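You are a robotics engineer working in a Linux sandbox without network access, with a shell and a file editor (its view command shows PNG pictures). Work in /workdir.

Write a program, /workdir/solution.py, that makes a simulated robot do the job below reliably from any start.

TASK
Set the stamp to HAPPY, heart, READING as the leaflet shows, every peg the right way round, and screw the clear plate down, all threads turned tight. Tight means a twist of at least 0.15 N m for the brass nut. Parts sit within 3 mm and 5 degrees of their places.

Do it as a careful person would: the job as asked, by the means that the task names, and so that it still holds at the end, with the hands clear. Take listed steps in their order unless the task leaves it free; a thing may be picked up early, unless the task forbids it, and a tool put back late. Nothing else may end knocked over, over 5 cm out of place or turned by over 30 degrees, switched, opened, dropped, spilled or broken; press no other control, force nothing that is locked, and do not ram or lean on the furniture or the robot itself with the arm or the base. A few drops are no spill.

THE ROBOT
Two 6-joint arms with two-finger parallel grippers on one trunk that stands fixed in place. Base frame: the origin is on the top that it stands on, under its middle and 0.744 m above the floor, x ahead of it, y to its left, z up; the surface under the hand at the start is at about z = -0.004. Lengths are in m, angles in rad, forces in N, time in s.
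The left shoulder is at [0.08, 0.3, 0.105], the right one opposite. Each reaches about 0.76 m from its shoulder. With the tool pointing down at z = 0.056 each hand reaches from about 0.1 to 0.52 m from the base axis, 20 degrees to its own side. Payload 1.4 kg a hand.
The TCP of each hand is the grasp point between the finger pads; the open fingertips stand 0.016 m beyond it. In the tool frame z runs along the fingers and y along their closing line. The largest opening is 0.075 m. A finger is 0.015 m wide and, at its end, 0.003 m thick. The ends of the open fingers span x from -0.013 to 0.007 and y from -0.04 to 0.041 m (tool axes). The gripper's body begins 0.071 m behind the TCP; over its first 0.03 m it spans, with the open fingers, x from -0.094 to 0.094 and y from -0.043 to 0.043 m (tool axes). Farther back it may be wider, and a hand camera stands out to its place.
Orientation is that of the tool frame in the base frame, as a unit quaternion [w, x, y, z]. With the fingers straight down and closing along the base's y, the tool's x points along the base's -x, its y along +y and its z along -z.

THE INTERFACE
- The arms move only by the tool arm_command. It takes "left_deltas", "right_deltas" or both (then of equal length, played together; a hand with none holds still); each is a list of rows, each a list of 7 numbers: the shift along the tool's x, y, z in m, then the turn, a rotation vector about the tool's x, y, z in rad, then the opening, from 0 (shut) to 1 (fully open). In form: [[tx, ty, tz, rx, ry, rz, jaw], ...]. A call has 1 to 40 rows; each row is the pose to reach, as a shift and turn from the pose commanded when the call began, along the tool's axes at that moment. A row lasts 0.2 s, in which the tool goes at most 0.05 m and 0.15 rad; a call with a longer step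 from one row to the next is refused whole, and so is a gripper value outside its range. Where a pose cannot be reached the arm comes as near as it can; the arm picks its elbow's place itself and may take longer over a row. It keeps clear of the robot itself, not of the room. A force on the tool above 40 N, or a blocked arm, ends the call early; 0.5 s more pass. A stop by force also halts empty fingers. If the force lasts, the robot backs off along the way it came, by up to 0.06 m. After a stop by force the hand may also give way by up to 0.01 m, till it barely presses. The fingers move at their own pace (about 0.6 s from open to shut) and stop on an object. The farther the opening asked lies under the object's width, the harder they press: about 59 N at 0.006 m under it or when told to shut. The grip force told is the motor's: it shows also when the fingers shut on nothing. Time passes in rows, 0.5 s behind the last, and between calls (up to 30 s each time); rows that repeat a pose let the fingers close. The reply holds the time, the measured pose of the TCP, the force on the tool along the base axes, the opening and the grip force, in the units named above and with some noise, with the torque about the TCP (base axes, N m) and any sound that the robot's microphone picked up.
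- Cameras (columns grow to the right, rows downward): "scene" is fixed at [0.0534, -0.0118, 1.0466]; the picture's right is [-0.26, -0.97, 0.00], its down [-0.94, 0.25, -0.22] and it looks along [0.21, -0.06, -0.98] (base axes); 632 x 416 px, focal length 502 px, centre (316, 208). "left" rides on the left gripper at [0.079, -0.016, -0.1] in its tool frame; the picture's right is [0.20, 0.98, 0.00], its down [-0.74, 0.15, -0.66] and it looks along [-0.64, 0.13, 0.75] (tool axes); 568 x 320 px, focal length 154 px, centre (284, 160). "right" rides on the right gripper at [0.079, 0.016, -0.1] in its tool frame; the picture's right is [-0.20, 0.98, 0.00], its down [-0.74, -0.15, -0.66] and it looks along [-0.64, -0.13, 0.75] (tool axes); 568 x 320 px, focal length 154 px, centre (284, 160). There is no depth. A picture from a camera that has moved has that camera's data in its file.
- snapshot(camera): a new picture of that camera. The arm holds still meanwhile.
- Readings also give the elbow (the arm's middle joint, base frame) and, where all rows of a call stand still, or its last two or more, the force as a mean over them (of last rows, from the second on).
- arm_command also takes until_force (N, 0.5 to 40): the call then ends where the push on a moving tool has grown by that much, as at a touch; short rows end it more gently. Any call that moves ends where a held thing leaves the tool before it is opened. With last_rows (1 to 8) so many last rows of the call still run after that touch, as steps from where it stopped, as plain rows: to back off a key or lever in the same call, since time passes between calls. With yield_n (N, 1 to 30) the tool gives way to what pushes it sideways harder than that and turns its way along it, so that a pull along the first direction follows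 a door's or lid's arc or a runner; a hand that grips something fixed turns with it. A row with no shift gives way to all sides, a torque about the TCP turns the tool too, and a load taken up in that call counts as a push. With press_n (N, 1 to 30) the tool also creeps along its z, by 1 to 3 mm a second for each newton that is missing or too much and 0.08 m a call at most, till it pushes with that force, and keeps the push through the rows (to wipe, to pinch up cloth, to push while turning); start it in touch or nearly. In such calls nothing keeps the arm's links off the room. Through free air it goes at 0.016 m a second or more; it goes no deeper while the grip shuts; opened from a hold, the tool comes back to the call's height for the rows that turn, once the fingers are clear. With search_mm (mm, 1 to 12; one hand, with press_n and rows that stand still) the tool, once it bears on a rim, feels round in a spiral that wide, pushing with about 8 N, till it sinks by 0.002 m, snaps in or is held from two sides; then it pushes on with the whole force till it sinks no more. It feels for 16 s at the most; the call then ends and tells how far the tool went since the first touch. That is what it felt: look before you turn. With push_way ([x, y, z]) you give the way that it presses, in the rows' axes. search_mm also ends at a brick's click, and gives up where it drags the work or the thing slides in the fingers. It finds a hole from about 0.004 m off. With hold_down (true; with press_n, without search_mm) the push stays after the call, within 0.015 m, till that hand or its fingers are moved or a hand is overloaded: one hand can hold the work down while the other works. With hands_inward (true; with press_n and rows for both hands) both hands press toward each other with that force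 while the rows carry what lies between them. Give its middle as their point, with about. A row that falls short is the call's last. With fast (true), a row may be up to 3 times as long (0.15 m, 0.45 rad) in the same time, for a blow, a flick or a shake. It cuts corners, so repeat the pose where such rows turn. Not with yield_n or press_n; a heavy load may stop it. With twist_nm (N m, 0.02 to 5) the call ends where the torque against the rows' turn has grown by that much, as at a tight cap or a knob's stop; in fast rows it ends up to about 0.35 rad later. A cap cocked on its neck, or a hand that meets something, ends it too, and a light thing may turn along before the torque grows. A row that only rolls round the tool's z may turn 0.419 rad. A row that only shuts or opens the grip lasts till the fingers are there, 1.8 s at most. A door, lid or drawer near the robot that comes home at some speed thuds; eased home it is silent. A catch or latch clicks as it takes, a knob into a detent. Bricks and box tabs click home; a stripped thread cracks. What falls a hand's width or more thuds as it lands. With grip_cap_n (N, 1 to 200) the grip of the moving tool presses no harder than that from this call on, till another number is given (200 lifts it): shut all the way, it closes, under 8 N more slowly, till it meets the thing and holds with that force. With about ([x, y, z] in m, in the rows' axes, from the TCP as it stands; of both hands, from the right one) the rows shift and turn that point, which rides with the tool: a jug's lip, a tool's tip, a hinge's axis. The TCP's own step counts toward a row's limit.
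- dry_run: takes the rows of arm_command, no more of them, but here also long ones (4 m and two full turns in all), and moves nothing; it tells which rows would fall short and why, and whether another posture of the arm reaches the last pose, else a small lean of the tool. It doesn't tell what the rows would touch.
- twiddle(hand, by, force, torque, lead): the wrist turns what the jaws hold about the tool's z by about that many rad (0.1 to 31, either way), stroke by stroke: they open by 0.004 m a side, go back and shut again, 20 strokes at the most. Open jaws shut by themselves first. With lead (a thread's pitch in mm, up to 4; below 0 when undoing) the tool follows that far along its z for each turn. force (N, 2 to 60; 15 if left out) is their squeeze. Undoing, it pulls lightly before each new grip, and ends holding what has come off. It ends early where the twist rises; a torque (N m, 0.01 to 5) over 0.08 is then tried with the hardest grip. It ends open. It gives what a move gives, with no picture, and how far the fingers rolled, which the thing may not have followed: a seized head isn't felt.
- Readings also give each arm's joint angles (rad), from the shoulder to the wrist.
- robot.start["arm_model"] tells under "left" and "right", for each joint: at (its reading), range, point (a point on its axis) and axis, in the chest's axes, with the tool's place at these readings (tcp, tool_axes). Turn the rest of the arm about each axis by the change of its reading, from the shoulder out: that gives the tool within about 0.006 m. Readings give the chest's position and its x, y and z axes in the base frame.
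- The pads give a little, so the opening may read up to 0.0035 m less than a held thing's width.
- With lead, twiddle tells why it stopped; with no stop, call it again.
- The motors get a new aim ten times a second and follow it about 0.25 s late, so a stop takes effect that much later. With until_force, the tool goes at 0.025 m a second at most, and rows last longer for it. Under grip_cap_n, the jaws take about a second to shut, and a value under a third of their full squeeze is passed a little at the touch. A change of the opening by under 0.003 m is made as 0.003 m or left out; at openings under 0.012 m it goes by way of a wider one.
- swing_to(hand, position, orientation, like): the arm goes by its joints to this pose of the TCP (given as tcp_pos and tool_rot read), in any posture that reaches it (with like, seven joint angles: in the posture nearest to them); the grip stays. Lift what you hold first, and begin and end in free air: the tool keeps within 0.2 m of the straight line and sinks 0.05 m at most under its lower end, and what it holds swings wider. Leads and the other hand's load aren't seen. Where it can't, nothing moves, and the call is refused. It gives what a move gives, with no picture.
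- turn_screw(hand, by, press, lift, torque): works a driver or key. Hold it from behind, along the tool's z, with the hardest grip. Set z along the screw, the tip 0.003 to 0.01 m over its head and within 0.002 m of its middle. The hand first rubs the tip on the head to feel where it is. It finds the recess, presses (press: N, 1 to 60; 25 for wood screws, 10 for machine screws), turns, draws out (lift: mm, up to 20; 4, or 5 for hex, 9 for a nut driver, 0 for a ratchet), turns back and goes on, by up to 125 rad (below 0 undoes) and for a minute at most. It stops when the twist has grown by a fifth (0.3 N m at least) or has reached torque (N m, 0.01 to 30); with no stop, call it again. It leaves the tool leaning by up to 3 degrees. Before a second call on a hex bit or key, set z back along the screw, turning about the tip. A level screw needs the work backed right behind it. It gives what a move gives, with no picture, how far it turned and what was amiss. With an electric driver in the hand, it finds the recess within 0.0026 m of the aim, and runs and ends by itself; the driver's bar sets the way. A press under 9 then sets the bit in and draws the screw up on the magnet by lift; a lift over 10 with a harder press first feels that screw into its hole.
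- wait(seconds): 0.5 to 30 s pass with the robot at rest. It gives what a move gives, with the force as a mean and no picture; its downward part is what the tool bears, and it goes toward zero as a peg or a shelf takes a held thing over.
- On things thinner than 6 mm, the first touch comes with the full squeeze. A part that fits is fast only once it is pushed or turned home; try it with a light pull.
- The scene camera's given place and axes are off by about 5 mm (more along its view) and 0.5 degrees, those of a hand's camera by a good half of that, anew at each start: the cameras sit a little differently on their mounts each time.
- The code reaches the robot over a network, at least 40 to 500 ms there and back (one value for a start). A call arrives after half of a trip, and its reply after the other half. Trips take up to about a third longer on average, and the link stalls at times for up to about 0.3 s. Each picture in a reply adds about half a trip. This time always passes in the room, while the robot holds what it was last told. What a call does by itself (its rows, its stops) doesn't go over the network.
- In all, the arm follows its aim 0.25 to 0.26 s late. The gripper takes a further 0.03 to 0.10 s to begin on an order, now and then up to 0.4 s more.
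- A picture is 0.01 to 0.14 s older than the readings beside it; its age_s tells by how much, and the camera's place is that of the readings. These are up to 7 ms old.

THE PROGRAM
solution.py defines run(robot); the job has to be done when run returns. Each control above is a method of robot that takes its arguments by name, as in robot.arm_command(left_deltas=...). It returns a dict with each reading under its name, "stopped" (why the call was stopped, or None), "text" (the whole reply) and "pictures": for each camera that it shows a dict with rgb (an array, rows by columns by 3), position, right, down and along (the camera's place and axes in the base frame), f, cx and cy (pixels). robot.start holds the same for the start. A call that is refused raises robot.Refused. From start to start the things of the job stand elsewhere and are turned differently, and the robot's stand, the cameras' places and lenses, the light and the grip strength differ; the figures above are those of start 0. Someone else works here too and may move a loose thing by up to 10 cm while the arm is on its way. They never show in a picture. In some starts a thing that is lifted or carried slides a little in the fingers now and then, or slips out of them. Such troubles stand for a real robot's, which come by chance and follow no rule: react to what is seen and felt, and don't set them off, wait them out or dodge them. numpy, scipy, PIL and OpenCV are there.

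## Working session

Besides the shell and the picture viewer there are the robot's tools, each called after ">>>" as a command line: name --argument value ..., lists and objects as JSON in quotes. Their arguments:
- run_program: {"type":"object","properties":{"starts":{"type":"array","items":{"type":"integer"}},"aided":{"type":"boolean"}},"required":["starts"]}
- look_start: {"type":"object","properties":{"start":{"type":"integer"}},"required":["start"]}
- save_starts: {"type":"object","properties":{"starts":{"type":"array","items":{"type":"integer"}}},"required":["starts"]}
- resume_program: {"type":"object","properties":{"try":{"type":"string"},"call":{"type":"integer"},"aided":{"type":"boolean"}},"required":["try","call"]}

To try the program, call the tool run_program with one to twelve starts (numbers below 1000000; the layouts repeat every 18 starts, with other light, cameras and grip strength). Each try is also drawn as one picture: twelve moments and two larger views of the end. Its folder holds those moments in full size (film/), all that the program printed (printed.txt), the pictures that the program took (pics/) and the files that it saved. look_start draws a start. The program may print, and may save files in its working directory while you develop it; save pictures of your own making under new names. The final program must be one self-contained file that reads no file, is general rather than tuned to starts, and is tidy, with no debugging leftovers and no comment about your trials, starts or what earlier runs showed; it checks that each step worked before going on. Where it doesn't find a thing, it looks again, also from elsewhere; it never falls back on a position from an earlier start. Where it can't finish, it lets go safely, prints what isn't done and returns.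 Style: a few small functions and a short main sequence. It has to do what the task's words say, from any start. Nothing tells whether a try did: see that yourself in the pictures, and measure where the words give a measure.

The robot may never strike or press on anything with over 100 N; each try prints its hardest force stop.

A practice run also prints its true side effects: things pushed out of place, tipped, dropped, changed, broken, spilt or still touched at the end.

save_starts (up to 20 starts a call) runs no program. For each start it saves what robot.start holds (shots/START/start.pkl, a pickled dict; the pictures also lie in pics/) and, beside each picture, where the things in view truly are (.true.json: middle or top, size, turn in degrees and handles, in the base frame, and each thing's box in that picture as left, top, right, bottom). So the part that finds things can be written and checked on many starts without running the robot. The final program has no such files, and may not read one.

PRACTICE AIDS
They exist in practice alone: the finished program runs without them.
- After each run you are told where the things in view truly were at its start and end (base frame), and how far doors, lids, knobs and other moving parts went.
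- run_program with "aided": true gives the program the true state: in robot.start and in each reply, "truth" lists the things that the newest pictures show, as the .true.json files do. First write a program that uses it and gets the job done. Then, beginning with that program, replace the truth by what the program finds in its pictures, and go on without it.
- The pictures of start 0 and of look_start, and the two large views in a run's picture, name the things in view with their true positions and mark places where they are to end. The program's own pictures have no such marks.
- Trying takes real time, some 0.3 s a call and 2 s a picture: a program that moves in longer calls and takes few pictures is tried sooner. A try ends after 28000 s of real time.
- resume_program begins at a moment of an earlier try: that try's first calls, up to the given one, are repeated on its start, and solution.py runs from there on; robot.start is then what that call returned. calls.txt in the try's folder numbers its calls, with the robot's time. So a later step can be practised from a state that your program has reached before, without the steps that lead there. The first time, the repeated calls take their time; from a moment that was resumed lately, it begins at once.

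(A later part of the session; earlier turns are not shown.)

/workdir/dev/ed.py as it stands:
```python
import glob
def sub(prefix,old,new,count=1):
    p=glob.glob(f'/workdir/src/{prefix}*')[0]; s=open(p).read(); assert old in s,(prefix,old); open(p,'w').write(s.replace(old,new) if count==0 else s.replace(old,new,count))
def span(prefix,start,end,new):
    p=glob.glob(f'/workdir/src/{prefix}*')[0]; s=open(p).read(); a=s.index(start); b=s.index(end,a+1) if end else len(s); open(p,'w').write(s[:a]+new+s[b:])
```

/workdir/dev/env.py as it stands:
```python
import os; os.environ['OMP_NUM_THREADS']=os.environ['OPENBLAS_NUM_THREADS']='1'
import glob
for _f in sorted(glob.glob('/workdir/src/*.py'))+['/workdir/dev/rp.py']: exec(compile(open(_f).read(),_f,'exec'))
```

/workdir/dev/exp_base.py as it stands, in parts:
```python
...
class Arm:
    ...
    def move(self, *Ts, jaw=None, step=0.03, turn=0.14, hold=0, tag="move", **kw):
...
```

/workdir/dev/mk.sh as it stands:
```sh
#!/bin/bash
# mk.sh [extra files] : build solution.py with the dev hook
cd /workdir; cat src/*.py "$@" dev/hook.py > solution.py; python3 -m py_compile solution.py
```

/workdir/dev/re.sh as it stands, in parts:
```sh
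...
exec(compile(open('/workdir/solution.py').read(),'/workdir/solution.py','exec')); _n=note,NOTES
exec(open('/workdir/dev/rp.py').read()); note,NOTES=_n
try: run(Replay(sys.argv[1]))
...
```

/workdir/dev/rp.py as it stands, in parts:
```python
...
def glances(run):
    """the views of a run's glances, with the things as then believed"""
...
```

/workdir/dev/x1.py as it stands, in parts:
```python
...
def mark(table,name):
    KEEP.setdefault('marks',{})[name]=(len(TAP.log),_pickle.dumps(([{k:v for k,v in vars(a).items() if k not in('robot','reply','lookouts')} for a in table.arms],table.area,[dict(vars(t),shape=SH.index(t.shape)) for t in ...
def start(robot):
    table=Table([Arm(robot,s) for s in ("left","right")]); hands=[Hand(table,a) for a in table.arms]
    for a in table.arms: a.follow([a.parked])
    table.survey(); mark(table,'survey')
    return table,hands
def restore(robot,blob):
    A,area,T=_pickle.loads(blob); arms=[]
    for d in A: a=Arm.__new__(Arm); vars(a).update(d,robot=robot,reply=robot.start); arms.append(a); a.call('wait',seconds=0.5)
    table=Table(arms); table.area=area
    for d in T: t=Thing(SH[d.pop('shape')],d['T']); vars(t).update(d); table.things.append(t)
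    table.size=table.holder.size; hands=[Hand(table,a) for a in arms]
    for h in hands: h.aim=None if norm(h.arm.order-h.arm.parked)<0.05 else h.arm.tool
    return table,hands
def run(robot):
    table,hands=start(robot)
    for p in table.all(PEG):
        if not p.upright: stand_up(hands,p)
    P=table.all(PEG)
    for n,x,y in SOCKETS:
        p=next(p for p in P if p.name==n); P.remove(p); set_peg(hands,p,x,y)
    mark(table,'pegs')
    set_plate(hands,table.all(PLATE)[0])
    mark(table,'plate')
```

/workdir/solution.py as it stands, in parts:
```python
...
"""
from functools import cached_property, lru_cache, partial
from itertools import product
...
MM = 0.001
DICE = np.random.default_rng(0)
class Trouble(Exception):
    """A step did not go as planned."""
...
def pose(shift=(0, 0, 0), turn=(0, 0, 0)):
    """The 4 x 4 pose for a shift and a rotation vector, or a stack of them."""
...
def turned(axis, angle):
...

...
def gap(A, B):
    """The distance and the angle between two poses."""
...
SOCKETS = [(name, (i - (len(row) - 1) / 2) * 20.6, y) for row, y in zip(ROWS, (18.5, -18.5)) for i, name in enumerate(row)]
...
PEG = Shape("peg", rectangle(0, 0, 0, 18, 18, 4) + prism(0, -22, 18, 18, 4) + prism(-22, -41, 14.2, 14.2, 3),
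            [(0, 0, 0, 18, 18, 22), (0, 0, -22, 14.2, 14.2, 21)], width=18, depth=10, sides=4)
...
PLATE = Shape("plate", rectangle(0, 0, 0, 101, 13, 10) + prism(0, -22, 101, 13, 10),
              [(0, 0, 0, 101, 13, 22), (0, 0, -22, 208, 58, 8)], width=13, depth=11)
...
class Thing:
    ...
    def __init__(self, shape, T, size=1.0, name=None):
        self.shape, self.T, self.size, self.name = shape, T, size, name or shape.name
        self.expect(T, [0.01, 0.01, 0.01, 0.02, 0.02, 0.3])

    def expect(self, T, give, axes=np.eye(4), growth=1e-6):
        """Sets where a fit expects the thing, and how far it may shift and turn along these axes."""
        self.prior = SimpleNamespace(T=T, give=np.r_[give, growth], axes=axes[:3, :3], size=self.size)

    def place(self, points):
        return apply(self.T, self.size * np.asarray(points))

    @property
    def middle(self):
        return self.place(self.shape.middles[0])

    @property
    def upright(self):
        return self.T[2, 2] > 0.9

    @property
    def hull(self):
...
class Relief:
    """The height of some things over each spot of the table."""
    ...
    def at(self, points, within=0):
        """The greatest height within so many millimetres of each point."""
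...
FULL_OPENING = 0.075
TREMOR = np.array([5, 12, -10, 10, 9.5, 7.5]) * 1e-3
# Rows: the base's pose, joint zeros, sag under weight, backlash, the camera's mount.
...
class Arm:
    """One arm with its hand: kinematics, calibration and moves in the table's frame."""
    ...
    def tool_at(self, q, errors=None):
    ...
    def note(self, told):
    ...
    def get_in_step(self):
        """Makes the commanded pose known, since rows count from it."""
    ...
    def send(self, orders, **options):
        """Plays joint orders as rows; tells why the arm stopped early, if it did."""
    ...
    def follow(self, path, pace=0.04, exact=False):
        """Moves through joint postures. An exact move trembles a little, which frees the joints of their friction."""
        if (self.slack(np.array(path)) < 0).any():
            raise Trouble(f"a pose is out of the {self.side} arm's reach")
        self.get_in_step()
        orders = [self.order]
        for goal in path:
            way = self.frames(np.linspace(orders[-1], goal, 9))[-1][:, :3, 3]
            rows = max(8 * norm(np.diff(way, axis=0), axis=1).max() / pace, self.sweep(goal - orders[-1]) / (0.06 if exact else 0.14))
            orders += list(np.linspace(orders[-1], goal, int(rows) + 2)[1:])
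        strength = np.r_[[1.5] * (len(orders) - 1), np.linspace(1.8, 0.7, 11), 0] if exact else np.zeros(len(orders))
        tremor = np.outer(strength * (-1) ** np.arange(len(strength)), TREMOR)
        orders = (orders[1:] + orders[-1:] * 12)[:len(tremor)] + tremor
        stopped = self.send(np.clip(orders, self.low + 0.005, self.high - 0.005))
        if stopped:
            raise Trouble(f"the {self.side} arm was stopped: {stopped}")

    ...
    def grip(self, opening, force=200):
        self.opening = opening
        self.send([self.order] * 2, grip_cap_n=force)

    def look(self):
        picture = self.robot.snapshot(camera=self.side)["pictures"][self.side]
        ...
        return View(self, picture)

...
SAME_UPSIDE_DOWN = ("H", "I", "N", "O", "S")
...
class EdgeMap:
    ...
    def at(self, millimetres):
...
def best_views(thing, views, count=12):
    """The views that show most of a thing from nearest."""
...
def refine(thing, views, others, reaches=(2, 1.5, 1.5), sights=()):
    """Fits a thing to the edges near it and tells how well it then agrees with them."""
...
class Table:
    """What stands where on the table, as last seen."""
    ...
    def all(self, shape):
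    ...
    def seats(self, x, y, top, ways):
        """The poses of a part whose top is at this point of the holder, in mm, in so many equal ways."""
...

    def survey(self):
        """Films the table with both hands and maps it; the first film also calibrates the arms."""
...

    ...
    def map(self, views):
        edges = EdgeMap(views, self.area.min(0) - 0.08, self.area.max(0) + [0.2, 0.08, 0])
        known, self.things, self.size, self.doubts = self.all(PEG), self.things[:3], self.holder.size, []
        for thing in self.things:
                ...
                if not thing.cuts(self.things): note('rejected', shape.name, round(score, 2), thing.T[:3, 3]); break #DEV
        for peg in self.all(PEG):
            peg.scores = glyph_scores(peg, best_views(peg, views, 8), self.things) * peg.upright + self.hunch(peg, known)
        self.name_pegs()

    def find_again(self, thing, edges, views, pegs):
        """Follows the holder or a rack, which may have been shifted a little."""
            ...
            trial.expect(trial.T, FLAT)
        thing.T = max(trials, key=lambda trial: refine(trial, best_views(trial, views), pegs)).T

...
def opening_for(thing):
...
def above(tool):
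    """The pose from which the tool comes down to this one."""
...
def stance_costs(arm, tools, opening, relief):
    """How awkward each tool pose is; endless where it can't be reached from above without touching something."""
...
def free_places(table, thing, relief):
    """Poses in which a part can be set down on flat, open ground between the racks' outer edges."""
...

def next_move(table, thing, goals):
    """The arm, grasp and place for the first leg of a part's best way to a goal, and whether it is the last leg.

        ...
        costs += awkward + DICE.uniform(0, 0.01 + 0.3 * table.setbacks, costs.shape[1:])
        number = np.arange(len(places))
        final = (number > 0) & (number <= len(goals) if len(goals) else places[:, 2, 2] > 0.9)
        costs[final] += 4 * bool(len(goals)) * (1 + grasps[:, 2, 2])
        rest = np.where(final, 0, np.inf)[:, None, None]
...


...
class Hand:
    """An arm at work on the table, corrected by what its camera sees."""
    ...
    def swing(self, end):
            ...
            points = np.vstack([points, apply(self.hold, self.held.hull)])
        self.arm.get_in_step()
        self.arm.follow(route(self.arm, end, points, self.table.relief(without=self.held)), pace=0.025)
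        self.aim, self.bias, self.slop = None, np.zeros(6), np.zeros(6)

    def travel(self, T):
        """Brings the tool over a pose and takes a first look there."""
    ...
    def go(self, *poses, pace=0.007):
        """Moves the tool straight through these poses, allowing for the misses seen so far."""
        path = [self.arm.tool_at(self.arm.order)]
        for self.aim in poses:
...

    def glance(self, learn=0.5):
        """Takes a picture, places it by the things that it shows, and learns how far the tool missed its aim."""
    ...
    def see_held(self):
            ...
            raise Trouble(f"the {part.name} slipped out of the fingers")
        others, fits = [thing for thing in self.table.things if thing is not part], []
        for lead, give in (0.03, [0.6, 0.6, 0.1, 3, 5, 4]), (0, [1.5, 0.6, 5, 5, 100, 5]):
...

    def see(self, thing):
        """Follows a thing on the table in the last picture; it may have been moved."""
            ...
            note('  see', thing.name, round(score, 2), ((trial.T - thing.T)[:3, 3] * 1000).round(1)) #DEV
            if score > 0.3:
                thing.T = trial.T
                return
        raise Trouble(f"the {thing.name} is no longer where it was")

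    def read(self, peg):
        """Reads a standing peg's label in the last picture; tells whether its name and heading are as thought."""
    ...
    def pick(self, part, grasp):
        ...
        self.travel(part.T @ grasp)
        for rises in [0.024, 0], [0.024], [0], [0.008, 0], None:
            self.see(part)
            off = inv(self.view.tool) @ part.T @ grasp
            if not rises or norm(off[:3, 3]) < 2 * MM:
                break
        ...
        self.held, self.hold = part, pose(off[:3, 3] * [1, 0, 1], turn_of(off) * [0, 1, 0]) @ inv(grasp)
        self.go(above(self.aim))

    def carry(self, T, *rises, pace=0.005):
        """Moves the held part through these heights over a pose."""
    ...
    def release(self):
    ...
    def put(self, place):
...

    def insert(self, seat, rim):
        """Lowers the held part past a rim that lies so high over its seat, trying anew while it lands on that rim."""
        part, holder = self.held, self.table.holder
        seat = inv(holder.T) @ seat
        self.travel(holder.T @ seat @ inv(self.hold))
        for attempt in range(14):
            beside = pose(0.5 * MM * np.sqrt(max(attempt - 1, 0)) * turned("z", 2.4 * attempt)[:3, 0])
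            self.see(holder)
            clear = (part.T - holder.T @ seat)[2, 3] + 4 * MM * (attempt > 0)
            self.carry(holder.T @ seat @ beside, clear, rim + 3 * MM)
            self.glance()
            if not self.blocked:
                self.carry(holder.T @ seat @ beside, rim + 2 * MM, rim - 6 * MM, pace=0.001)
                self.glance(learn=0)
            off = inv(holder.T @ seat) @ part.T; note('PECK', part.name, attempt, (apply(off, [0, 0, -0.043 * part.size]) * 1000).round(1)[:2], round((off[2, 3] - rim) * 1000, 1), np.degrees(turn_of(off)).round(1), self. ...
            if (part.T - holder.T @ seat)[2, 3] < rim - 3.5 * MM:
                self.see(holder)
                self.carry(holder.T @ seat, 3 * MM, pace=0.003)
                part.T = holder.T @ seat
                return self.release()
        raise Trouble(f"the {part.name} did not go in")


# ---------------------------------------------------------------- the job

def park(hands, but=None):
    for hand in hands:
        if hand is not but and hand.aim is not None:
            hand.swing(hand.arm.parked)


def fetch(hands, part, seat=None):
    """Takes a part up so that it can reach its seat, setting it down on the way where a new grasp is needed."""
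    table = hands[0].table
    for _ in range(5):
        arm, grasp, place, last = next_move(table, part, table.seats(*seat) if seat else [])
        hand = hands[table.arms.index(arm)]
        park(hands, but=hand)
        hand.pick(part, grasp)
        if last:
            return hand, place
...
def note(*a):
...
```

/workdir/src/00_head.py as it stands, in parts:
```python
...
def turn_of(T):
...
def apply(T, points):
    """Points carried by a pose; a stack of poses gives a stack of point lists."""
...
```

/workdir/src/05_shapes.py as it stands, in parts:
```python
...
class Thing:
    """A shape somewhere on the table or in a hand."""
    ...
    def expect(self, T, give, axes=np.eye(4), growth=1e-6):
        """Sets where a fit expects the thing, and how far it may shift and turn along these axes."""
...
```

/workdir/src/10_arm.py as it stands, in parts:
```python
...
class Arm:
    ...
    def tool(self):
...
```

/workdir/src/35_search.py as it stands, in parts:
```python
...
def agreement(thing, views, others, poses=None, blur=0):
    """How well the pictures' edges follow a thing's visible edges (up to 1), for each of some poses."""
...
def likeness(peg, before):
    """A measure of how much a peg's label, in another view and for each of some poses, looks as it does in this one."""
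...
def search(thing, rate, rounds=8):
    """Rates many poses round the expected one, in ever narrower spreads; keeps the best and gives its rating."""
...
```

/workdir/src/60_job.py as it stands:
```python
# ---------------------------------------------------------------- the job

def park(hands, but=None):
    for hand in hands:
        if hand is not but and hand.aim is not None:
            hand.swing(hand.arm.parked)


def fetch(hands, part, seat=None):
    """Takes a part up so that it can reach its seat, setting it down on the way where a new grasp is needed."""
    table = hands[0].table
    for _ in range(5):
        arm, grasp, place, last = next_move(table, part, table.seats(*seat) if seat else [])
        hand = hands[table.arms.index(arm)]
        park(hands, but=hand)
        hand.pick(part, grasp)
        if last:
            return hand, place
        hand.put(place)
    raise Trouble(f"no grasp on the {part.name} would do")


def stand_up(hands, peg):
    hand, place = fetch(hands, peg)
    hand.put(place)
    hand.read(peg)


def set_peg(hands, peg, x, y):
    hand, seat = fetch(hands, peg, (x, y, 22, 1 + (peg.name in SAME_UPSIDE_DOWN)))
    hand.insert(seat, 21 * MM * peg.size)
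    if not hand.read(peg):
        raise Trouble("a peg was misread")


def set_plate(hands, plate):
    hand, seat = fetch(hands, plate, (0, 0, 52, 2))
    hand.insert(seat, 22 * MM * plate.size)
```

View /workdir/v/a.png

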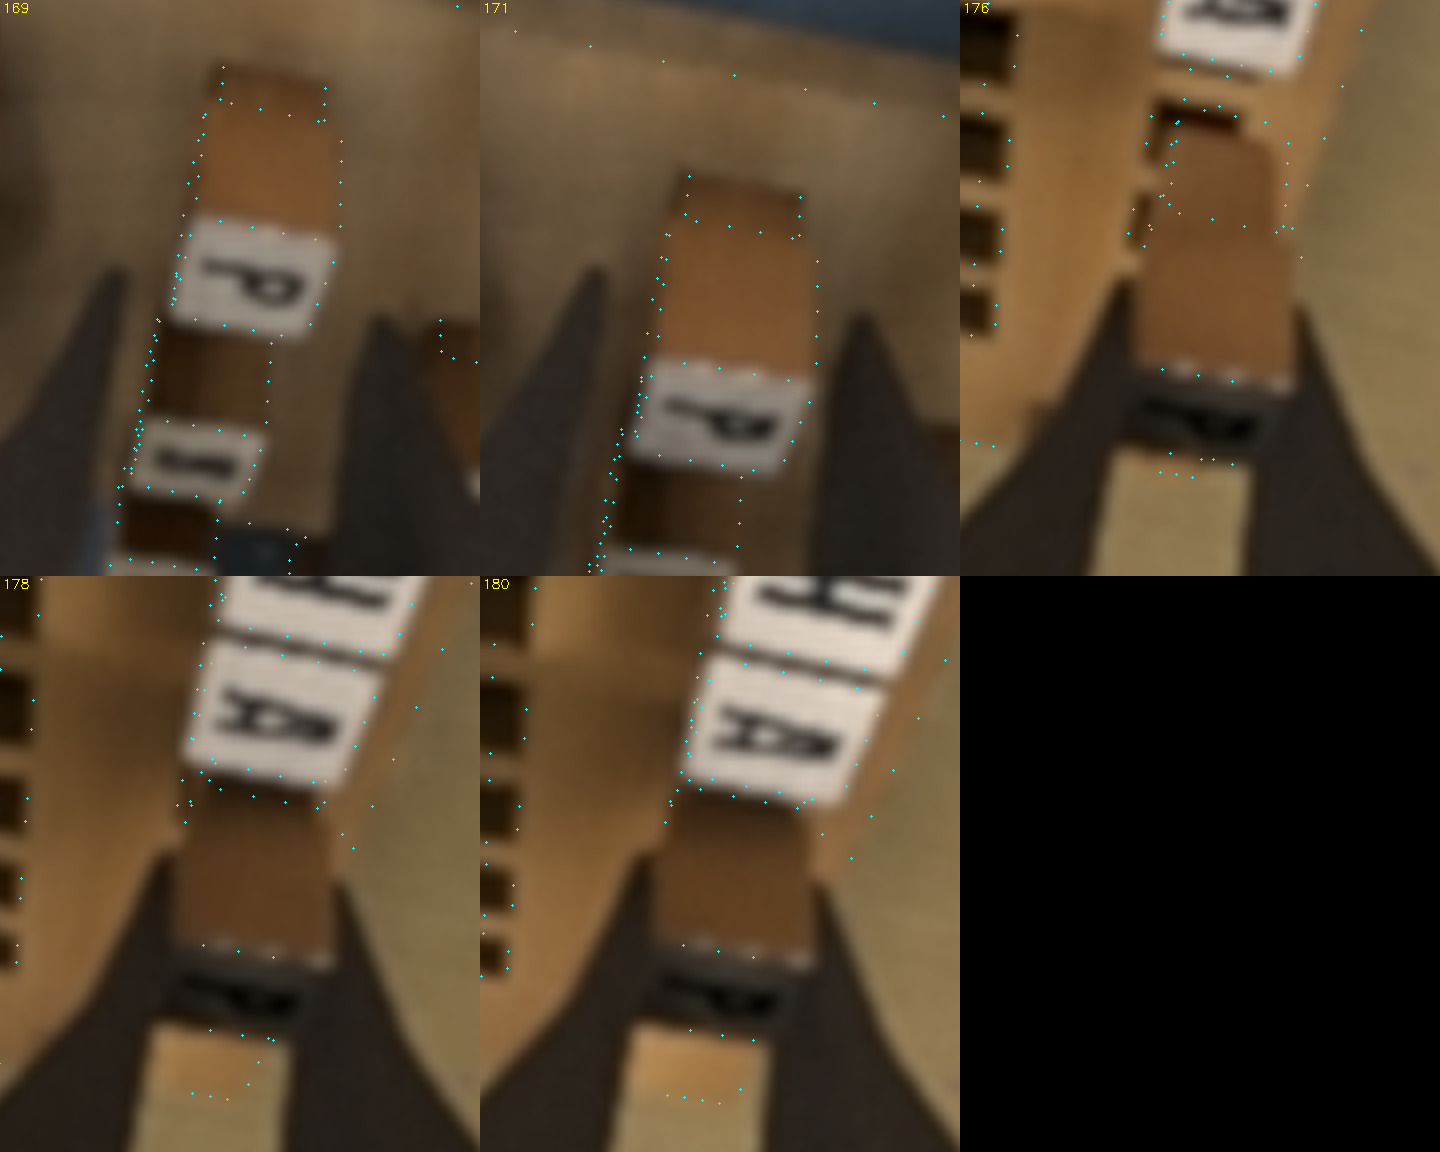

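```bash
cd /workdir && stat -c '%y %n' runs/0{08,09,10,16}*/notes.txt | cut -c12-19,36- | tr '\n' ' '; cat > dev/d3.py <<'EOF'
from env import *
# in-hand fits against the first hold
def fits(part,view,hold,like,others):
    out=[]
    for give in ([0.7,0.6,0.1,3,5,4],[0.7,0.6,4,3,5,4],[1.5,0.6,4,3,80,4]):
        trial=Thing(part.shape,view.tool@hold,part.size); trial.expect(trial.T,np.array(give)/1000,view.tool)
        rate=lambda P,b: agreement(trial,[view],others,P,b)+(like(view,P,b) if like else 0)
        s=search(trial,rate); D=inv(view.tool)@trial.T
        out.append(f"{s:.2f}/{agreement(trial,[view],others)[0]:.2f} {((D-hold)[:3,3]*1000).round(1)} {turn_of(D@inv(hold))[1]*1000:.0f}")
    return out
for run in sys.argv[1:]:
    G=glances(run); prev=None
    for c,v in G.items():
        if v.held and not prev.held:
            i=v.things.index(v.held); p=prev.things[i]; hold=inv(prev.tool)@p.T; hold[1,3]=0; n=0
            like=apply(inv(p.T),prev.T[:3,3])[2]>0.04 and likeness(p,prev)
        if v.held and n<2:
            n+=1; print(c,p.name[:2],*fits(p,v,hold,like,[t for t in v.things if t is not v.held]),sep=' | ')
        prev=v
EOF
cd dev; python3 d3.py 016_start12 016_start1 013_start12 | sed 's/  */ /g; s/\[ /[/g; s/ \]/]/g'
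```

```text
07:46:56 runs/008_start2/notes.txt 07:53:07 runs/009_start19/notes.txt 07:52:27 runs/009_start20/notes.txt 07:53:05 runs/009_start21/notes.txt 07:52:13 runs/009_start22/notes.txt 07:52:32 runs/009_start23/notes.txt 07:52:22 runs/009_start27/notes.txt 07:52:02 runs/009_start28/notes.txt 07:51:44 runs/009_start29/notes.txt 07:51:39 runs/009_start31/notes.txt 07:53:18 runs/009_start32/notes.txt 07:52:15 runs/009_start34/notes.txt 07:52:51 runs/009_start35/notes.txt 08:05:09 runs/010_start33/notes.txt 09:34:00 runs/016_start1/notes.txt 09:34:47 runs/016_start12/notes.txt 132 | H | 1.30/0.32 [0.3 -0.2 -0.] 0 | 1.30/0.32 [0.2 -0.2 0.] 1 | 1.30/0.32 [0.2 -0.2 0.1] 5
134 | H | 1.31/0.34 [0.4 -0.2 0.] 4 | 1.32/0.36 [0.5 -0.3 -0.2] 2 | 1.34/0.41 [2.3 -0.7 -2.4] 33
150 | A | 1.35/0.46 [-0.4 -0.3 0.] -8 | 1.36/0.49 [-1.1 -0. 1.1] -11 | 1.41/0.52 [-0.9 -0.1 1.1] -39
152 | A | 1.20/0.32 [-0.1 -0.5 -0.] 6 | 1.22/0.35 [1.1 -0.8 -1.7] 3 | 1.32/0.40 [3.2 -0.9 -4.6] 150
176 | P | 1.20/0.34 [-0. -0.1 0.] 3 | 1.20/0.34 [-0.5 -0. 0.8] 6 | 1.26/0.36 [-2.4 0.4 3.1] 47
178 | P | 1.06/0.19 [-0. -0. 0.] 3 | 1.09/0.22 [-1.4 0.2 1.8] 4 | 1.16/0.26 [-2.6 0.4 3.4] 43
130 | E | 0.50/0.51 [0.3 -0.5 0.] 1 | 0.51/0.51 [-0.3 -0.3 1.5] 2 | 0.53/0.53 [0.3 -0.4 1.5] 51
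132 | E | 0.47/0.48 [0.3 0. 0.] 0 | 0.51/0.52 [-1. 0.2 2.9] 3 | 0.53/0.53 [-0.8 0.2 3.3] 30
154 | E | 1.57/0.60 [-0.2 -0.4 0.] 2 | 1.57/0.59 [-0.5 -0.3 0.4] 0 | 1.58/0.60 [-0.4 -0.4 0.2] 14
156 | E | 1.58/0.61 [-0.2 -0.4 -0.] 1 | 1.59/0.61 [-0.3 -0.4 0.1] 2 | 1.60/0.62 [-0.3 -0.4 0.2] 22
171 | H | 1.41/0.50 [0.1 -0.2 0.] 3 | 1.41/0.50 [0.1 -0.2 0.2] 2 | 1.43/0.52 [-1. -0.1 0.9] 35
173 | H | 1.37/0.46 [-0. -0.2 -0.] 1 | 1.37/0.47 [-0.2 -0.2 0.2] 1 | 1.38/0.47 [-1.1 -0. 1.2] 22
190 | A | 1.23/0.32 [-0.3 -0. 0.1] -7 | 1.26/0.35 [-1.1 0.1 1.2] -5 | 1.28/0.37 [-2. 0.3 2.4] -16
192 | A | 1.25/0.37 [-0.1 -0.2 0.] -5 | 1.26/0.38 [-1.4 0. 1.7] -0 | 1.27/0.39 [-0.5 -0.1 0.5] -26
213 | P | 1.36/0.42 [-0.2 -0.2 0.] -7 | 1.37/0.42 [-0.5 -0.3 0.5] -4 | 1.37/0.42 [0.1 -0.1 -0.4] -22
215 | P | 1.44/0.50 [-0.2 -0.2 -0.] -7 | 1.44/0.50 [-0.4 -0.3 0.3] -5 | 1.45/0.51 [0. -0.1 -0.2] -20
143 | H | 1.26/0.32 [-0.6 0.3 -0.] 3 | 1.27/0.31 [0.5 0. -1.6] 4 | 1.30/0.33 [0.4 0.1 -1.6] 23
145 | H | 1.21/0.25 [-0.8 0.3 0.] -3 | 1.21/0.25 [-0. 0.1 -1.3] -4 | 1.24/0.27 [0.5 0. -1.7] -45
164 | A | 1.34/0.49 [-1.6 -0. -0.] -3 | 1.36/0.48 [-0.4 -0.2 -1.5] -2 | 1.36/0.50 [-0.9 -0.2 -0.9] -23
166 | A | 1.18/0.32 [-1.5 0.2 -0.] -2 | 1.18/0.31 [-0.3 -0. -1.6] -5 | 1.19/0.32 [-0.1 -0.1 -1.8] -13
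187 | P | 1.43/0.47 [-0.2 0.2 0.] -4 | 1.43/0.47 [-0.6 0.1 0.5] -2 | 1.43/0.47 [-0.9 0.1 1.] 4
189 | P | 1.31/0.36 [-0.2 0.3 0.] -3 | 1.33/0.39 [-0.3 0.4 0.1] -3 | 1.32/0.39 [-0.2 0.4 0.1] -8
213 | P | 1.26/0.37 [-1.3 -0.2 -0.] -8 | 1.26/0.36 [-0.9 -0.1 -0.6] -6 | 1.28/0.42 [-1.3 -0.1 -0.] -273
215 | P | 1.27/0.38 [-1.3 -0. -0.1] -7 | 1.28/0.39 [-0.2 0.2 -1.7] -7 | 1.32/0.41 [0.9 0.4 -3.2] -36
238 | Y | 1.02/0.42 [-2. 0. -0.] 7 | 1.03/0.42 [-1.2 -0.1 -1.1] 4 | 1.21/0.46 [-3.2 0.1 1.2] 113
240 | Y | 1.21/0.53 [-2. 0.1 0.] 3 | 1.21/0.53 [-2. 0. -0.] 3 | 1.26/0.52 [-2.8 0.1 0.9] 38
280 | he | 1.42/0.56 [-1.2 -0.3 0.] 2 | 1.42/0.56 [-1.5 -0.2 0.4] 2 | 1.46/0.58 [-2.8 -0.1 2.1] 22
282 | he | 1.25/0.39 [-1.2 -0.3 0.] -2 | 1.25/0.40 [-1.7 -0.3 0.6] -3 | 1.34/0.52 [-4.4 0.2 4.2] -29
305 | R | 1.48/0.58 [-0.2 -0.3 -0.] 1 | 1.49/0.59 [0.3 -0.2 -0.7] 2 | 1.50/0.59 [0.2 -0.2 -0.6] 24
307 | R | 1.41/0.51 [-0.3 -0.2 -0.] 2 | 1.42/0.52 [0.5 -0.1 -1.2] 1 | 1.42/0.50 [0.5 -0.1 -1.1] 12
329 | E | 1.23/0.35 [-0.4 -0.1 0.] -6 | 1.23/0.35 [-0.6 -0.1 0.4] -3 | 1.28/0.41 [-0. -0.1 -0.3] -49
331 | E | 1.17/0.34 [-0.5 0. 0.] -11 | 1.18/0.35 [-1.1 0.1 0.9] -10 | 1.20/0.36 [-0.7 0.1 0.5] -18
353 | A | 1.33/0.44 [-0.1 -0.4 -0.] -1 | 1.33/0.45 [0.2 -0.4 -0.4] -4 | 1.35/0.45 [0.4 -0.4 -0.6] -37
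355 | A | 1.29/0.37 [-0.1 -0.3 0.] -6 | 1.29/0.38 [-0. -0.3 -0.1] -4 | 1.32/0.41 [1. -0.6 -1.4] -38
```

```bash
cd /workdir/dev && cat > /tmp/e.py <<'EOF'
import sys; sys.path.insert(0,'/workdir/dev')
from ed import *
sub('10','[5, 12, -10, 10, 9.5, 7.5]','[5.5, 15, -11.5, 10, 9, 7]')
sub('10','''    def look(self):''','''    def feel(self, width):
        """Presses down and feels round for a hole within so many millimetres."""
        self.get_in_step()
        stopped = self.send([self.order] * 3, press_n=8, search_mm=width, push_way=(-self.tool[2, :3]).tolist())
        note('FEEL', stopped, [l for l in self.reply['text'].split('\\n') if l[:4] not in ('left', 'righ', 'ches', 'cloc')]) #DEV
        self.in_step = False

    def look(self):''')
sub('05','''        self.shape, self.T, self.size, self.name = shape, T, size, name or shape.name
''','''        self.shape, self.T, self.size, self.name, self.seated = shape, T, size, name or shape.name, False
''')
span('50','        others, fits = [thing for thing in self.table.things if thing is not part], []','    def see(self','''        others = [thing for thing in self.table.things if thing is not part]
        part.expect(view.tool @ self.first_hold, np.array([1.5, 0.6, 0.2, 3, 5, 4]) / 1000, view.tool)
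        score = search(part, partial(self.likeness, view) if self.likeness else partial(agreement, part, [view], others))
        self.hold = inv(view.tool) @ part.T
        note('  held', round(float(score), 2), ((self.hold - self.first_hold)[:3, 3] * 1000).round(1), (turn_of(self.hold @ inv(self.first_hold)) * 1000).round(), self.arm.width) #DEV
        if self.likeness and score < 0.4:
            raise Trouble(f"the {part.name} slid too far in the fingers")

''')
sub('50','''        for rises in [0.024, 0], [0.024], [0], [0.008, 0], None:''','''        for rises in [0.02, 0], [0.008, 0], [0.02], [0], None:''')
sub('50','''norm(off[:3, 3]) < 2 * MM:''','''norm(off[:3, 3] * [1, 1, 0.7]) < 2 * MM:''')
sub('50','''        self.go(above(self.aim))

    def carry''','''        self.first_hold = self.hold
        self.go(above(self.aim))

    def carry''')
span('50','    def insert(',None,'''    def insert(self, seat, rim):
        """Lowers the held part past a rim that lies so high over its seat, trying anew while it lands on that rim."""
        part, holder = self.held, self.table.holder
        seat = inv(holder.T) @ seat

        def height():
            off = inv(holder.T @ seat) @ part.T; note('PECK', part.name, attempt, (apply(off, [0, 0, -0.043 * part.size]) * 1000).round(1)[:2], round((off[2, 3] - rim) * 1000, 1), np.degrees(turn_of(off)).round(1), self.arm.reply[self.arm.side + '_force']) #DEV
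            return (part.T - holder.T @ seat)[2, 3] - rim

        self.travel(holder.T @ seat @ inv(self.hold))
        for attempt in range(5):
            beside = pose(TEST * MM * (part.shape is PEG) * (attempt == 0) * turned("z", DICE.uniform(0, 7))[:3, 0])
            self.see(holder)
            self.carry(holder.T @ seat @ beside, (part.T - holder.T @ seat)[2, 3] + 4 * MM * (attempt > 0), rim + 3 * MM)
            self.glance()
            if self.blocked:
                continue
            self.carry(holder.T @ seat @ beside, rim + 2 * MM, rim - 6 * MM, pace=0.001)
            self.glance(learn=0)
            if height() > -3.5 * MM:
                self.arm.feel(4)
                self.glance(learn=0)
            if height() < -3.5 * MM:
                self.see(holder)
                self.carry(holder.T @ seat, 2 * MM, pace=0.003)
                part.T = holder.T @ seat
                return self.release()
        raise Trouble(f"the {part.name} did not go in")

    def park(self):
        if self.aim is not None:
            self.swing(self.arm.parked)

    def give_up(self):
        """Breaks off what the hand was doing: sets down what it holds, or else lets go, and withdraws."""
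        arm, part = self.arm, self.held
        if self.aim is None and not part:
            return arm.follow([arm.parked])
        self.aim, self.bias = arm.tool, np.zeros(6)
        if part and arm.width > 0.6 * part.size * part.shape.width:
            with suppress(Trouble):
                self.withdraw()
                self.put(spare_place(self.table, arm, part, inv(self.hold)))
        if not arm.opening:
            self.held = None
            arm.grip(max(arm.width + 10 * MM, 0.02))
        self.withdraw()
        self.swing(arm.parked)

    def withdraw(self):
        with suppress(Trouble):
            if self.arm.tool[2, 3] < 0.095:
                self.go(above(self.arm.tool))


''')
sub('50','''        path = [self.arm.tool_at(self.arm.order)]''','''        self.arm.get_in_step()
        path = [self.arm.tool_at(self.arm.order)]''')
sub('10','''        self.opening = opening
        self.send''','''        self.get_in_step()
        self.opening = opening
        self.send''')
sub('00','from functools','from contextlib import suppress\nfrom functools')
sub('45','''def next_move(''','''def spare_place(table, arm, thing, grasp):
    """The best place to set down a part that is held in this grasp."""
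    relief = table.relief(without=thing)
    places = np.reshape(free_places(table, thing, relief), (-1, 4, 4))
    costs = stance_costs(arm, places @ grasp, opening_for(thing), relief) + 2 * norm(places[:, :3, 3] - table.holder.middle, axis=1)
    if not np.isfinite(costs).any():
        raise Trouble(f"there is no room for the {thing.name}")
    return places[costs.argmin()]


def next_move(''')
sub('45','''        number = np.arange(len(places))
''','''        number = np.arange(len(places))
        costs[number > len(goals)] += norm(places[number > len(goals), :3, 3] - table.holder.middle, axis=1)[:, None, None]
''')
span('40','        known, self.things, self.size','        foot =','''        known, seated, before = self.all(PEG), [thing for thing in self.things if thing.seated], self.holder.T
        self.things, self.size, self.doubts = self.things[:3] + seated, self.holder.size, []
        for thing in self.things[:3]:
            self.find_again(thing, edges, views, known + seated)
        for thing in seated:
            thing.T = self.holder.T @ inv(before) @ thing.T
''')
sub('40','''        for peg in self.all(PEG):
            peg.scores = glyph''','''        for peg in self.loose(PEG):
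            peg.scores = glyph''')
sub('40','''    @property
    def holder(self):''','''    def loose(self, shape):
        return [thing for thing in self.all(shape) if not thing.seated]

    @property
    def holder(self):''')
sub('50','''            if score > 0.3:
                thing.T = trial.T
                return
''','''            if score > 0.3:
                return self.table.move(thing, trial.T)
''')
sub('40','''    def survey(self):''','''    def move(self, thing, T):
        """Notes a thing's new pose; what sits in the holder goes with it."""
        for part in self.things:
            if part.seated and thing is self.holder:
                part.T = T @ inv(thing.T) @ part.T
        thing.T = T

    def survey(self):''')
span('40','        known, seated, before','        foot =','''        known, seated = self.loose(PEG), [thing for thing in self.things if thing.seated]
        self.things, self.size, self.doubts = self.things[:3] + seated, self.holder.size, []
        for thing in self.things[:3]:
            self.find_again(thing, edges, views, known + seated)
''')
sub('40','''        thing.T = max(trials, key=lambda trial: refine(trial, best_views(trial, views), pegs)).T''','''        self.move(thing, max(trials, key=lambda trial: refine(trial, best_views(trial, views), pegs)).T)''')
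open('/workdir/src/60_job.py','w').write('''# ---------------------------------------------------------------- the job

def fetch(table, hands, part, seat=None):
    """Takes a part up so that it can reach its seat, setting it down on the way where a new grasp is needed."""
    for _ in range(5):
        arm, grasp, place, last = next_move(table, part, table.seats(*seat) if seat else [])
        hand, other = sorted(hands, key=lambda hand: hand.arm is not arm)
        other.park()
        hand.pick(part, grasp)
        if last:
            return hand, place
        hand.put(place)
    raise Trouble(f"no grasp on the {part.name} would do")


def sits(thing, seats):
    return any(distance < 3 * MM and angle < 0.08 for distance, angle in (gap(thing.T, seat) for seat in seats))


def socket_seat(name, x, y):
    return x, y, 22, 1 + (name in SAME_UPSIDE_DOWN)


def empty_sockets(table):
    """The sockets that lack their peg; the pegs in the others are noted as seated."""
    empty = []
    for name, x, y in SOCKETS:
        there = [peg for peg in table.all(PEG) if peg.name == name and sits(peg, table.seats(*socket_seat(name, x, y)))]
        for peg in there:
            peg.seated = True
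        empty += [] if there else [(name, x, y)]
    return empty


def set_pegs(table, hands):
    empty_sockets(table)
    for peg in table.loose(PEG):
        if not peg.upright or Relief([table.holder]).at(peg.middle) > 0:
            hand, place = fetch(table, hands, peg)
            hand.put(place)
            hand.read(peg)
    for name, x, y in empty_sockets(table):
        pegs = [peg for peg in table.loose(PEG) if peg.name == name]
        if not pegs:
            raise Trouble(f"no peg with the {name} was found")
        hand, seat = fetch(table, hands, pegs[0], socket_seat(name, x, y))
        hand.insert(seat, 21 * MM * table.size)
        if not hand.read(pegs[0]):
            raise Trouble("a peg was misread")
        pegs[0].seated = True


def set_plate(table, hands):
    if not table.all(PLATE):
        raise Trouble("the plate was not found")
    for plate in table.loose(PLATE):
        hand, seat = fetch(table, hands, plate, (0, 0, 52, 2))
        hand.insert(seat, 22 * MM * table.size)
        plate.seated = True


def run(robot):
    table = Table([Arm(robot, side) for side in ("left", "right")])
    hands = [Hand(table, arm) for arm in table.arms]
    for table.setbacks in range(6):
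        try:
            for hand in sorted(hands, key=lambda hand: hand.aim is None):
                hand.give_up()
            table.survey()
            mark(table, f'survey{table.setbacks}') #DEV
            set_pegs(table, hands)
            mark(table, 'pegs') #DEV
            set_plate(table, hands)
            mark(table, 'plate') #DEV
            return
        except Trouble as trouble:
            print(f"Setback: {trouble}.")
            note('SETBACK', trouble) #DEV


''')
s=open('/workdir/dev/x1.py').read(); s=s[:s.index('def run(')]; a=s.index('def start('); b=s.index('def restore(')
open('/workdir/dev/x1.py','w').write(s[:a]+s[b:]+'TEST=2\n')
EOF
python3 /tmp/e.py; cd /workdir; dev/mk.sh dev/x1.py; python3 -m pyflakes solution.py 2>&1 | head
```

```text
python3.13: No module named pyflakes
```

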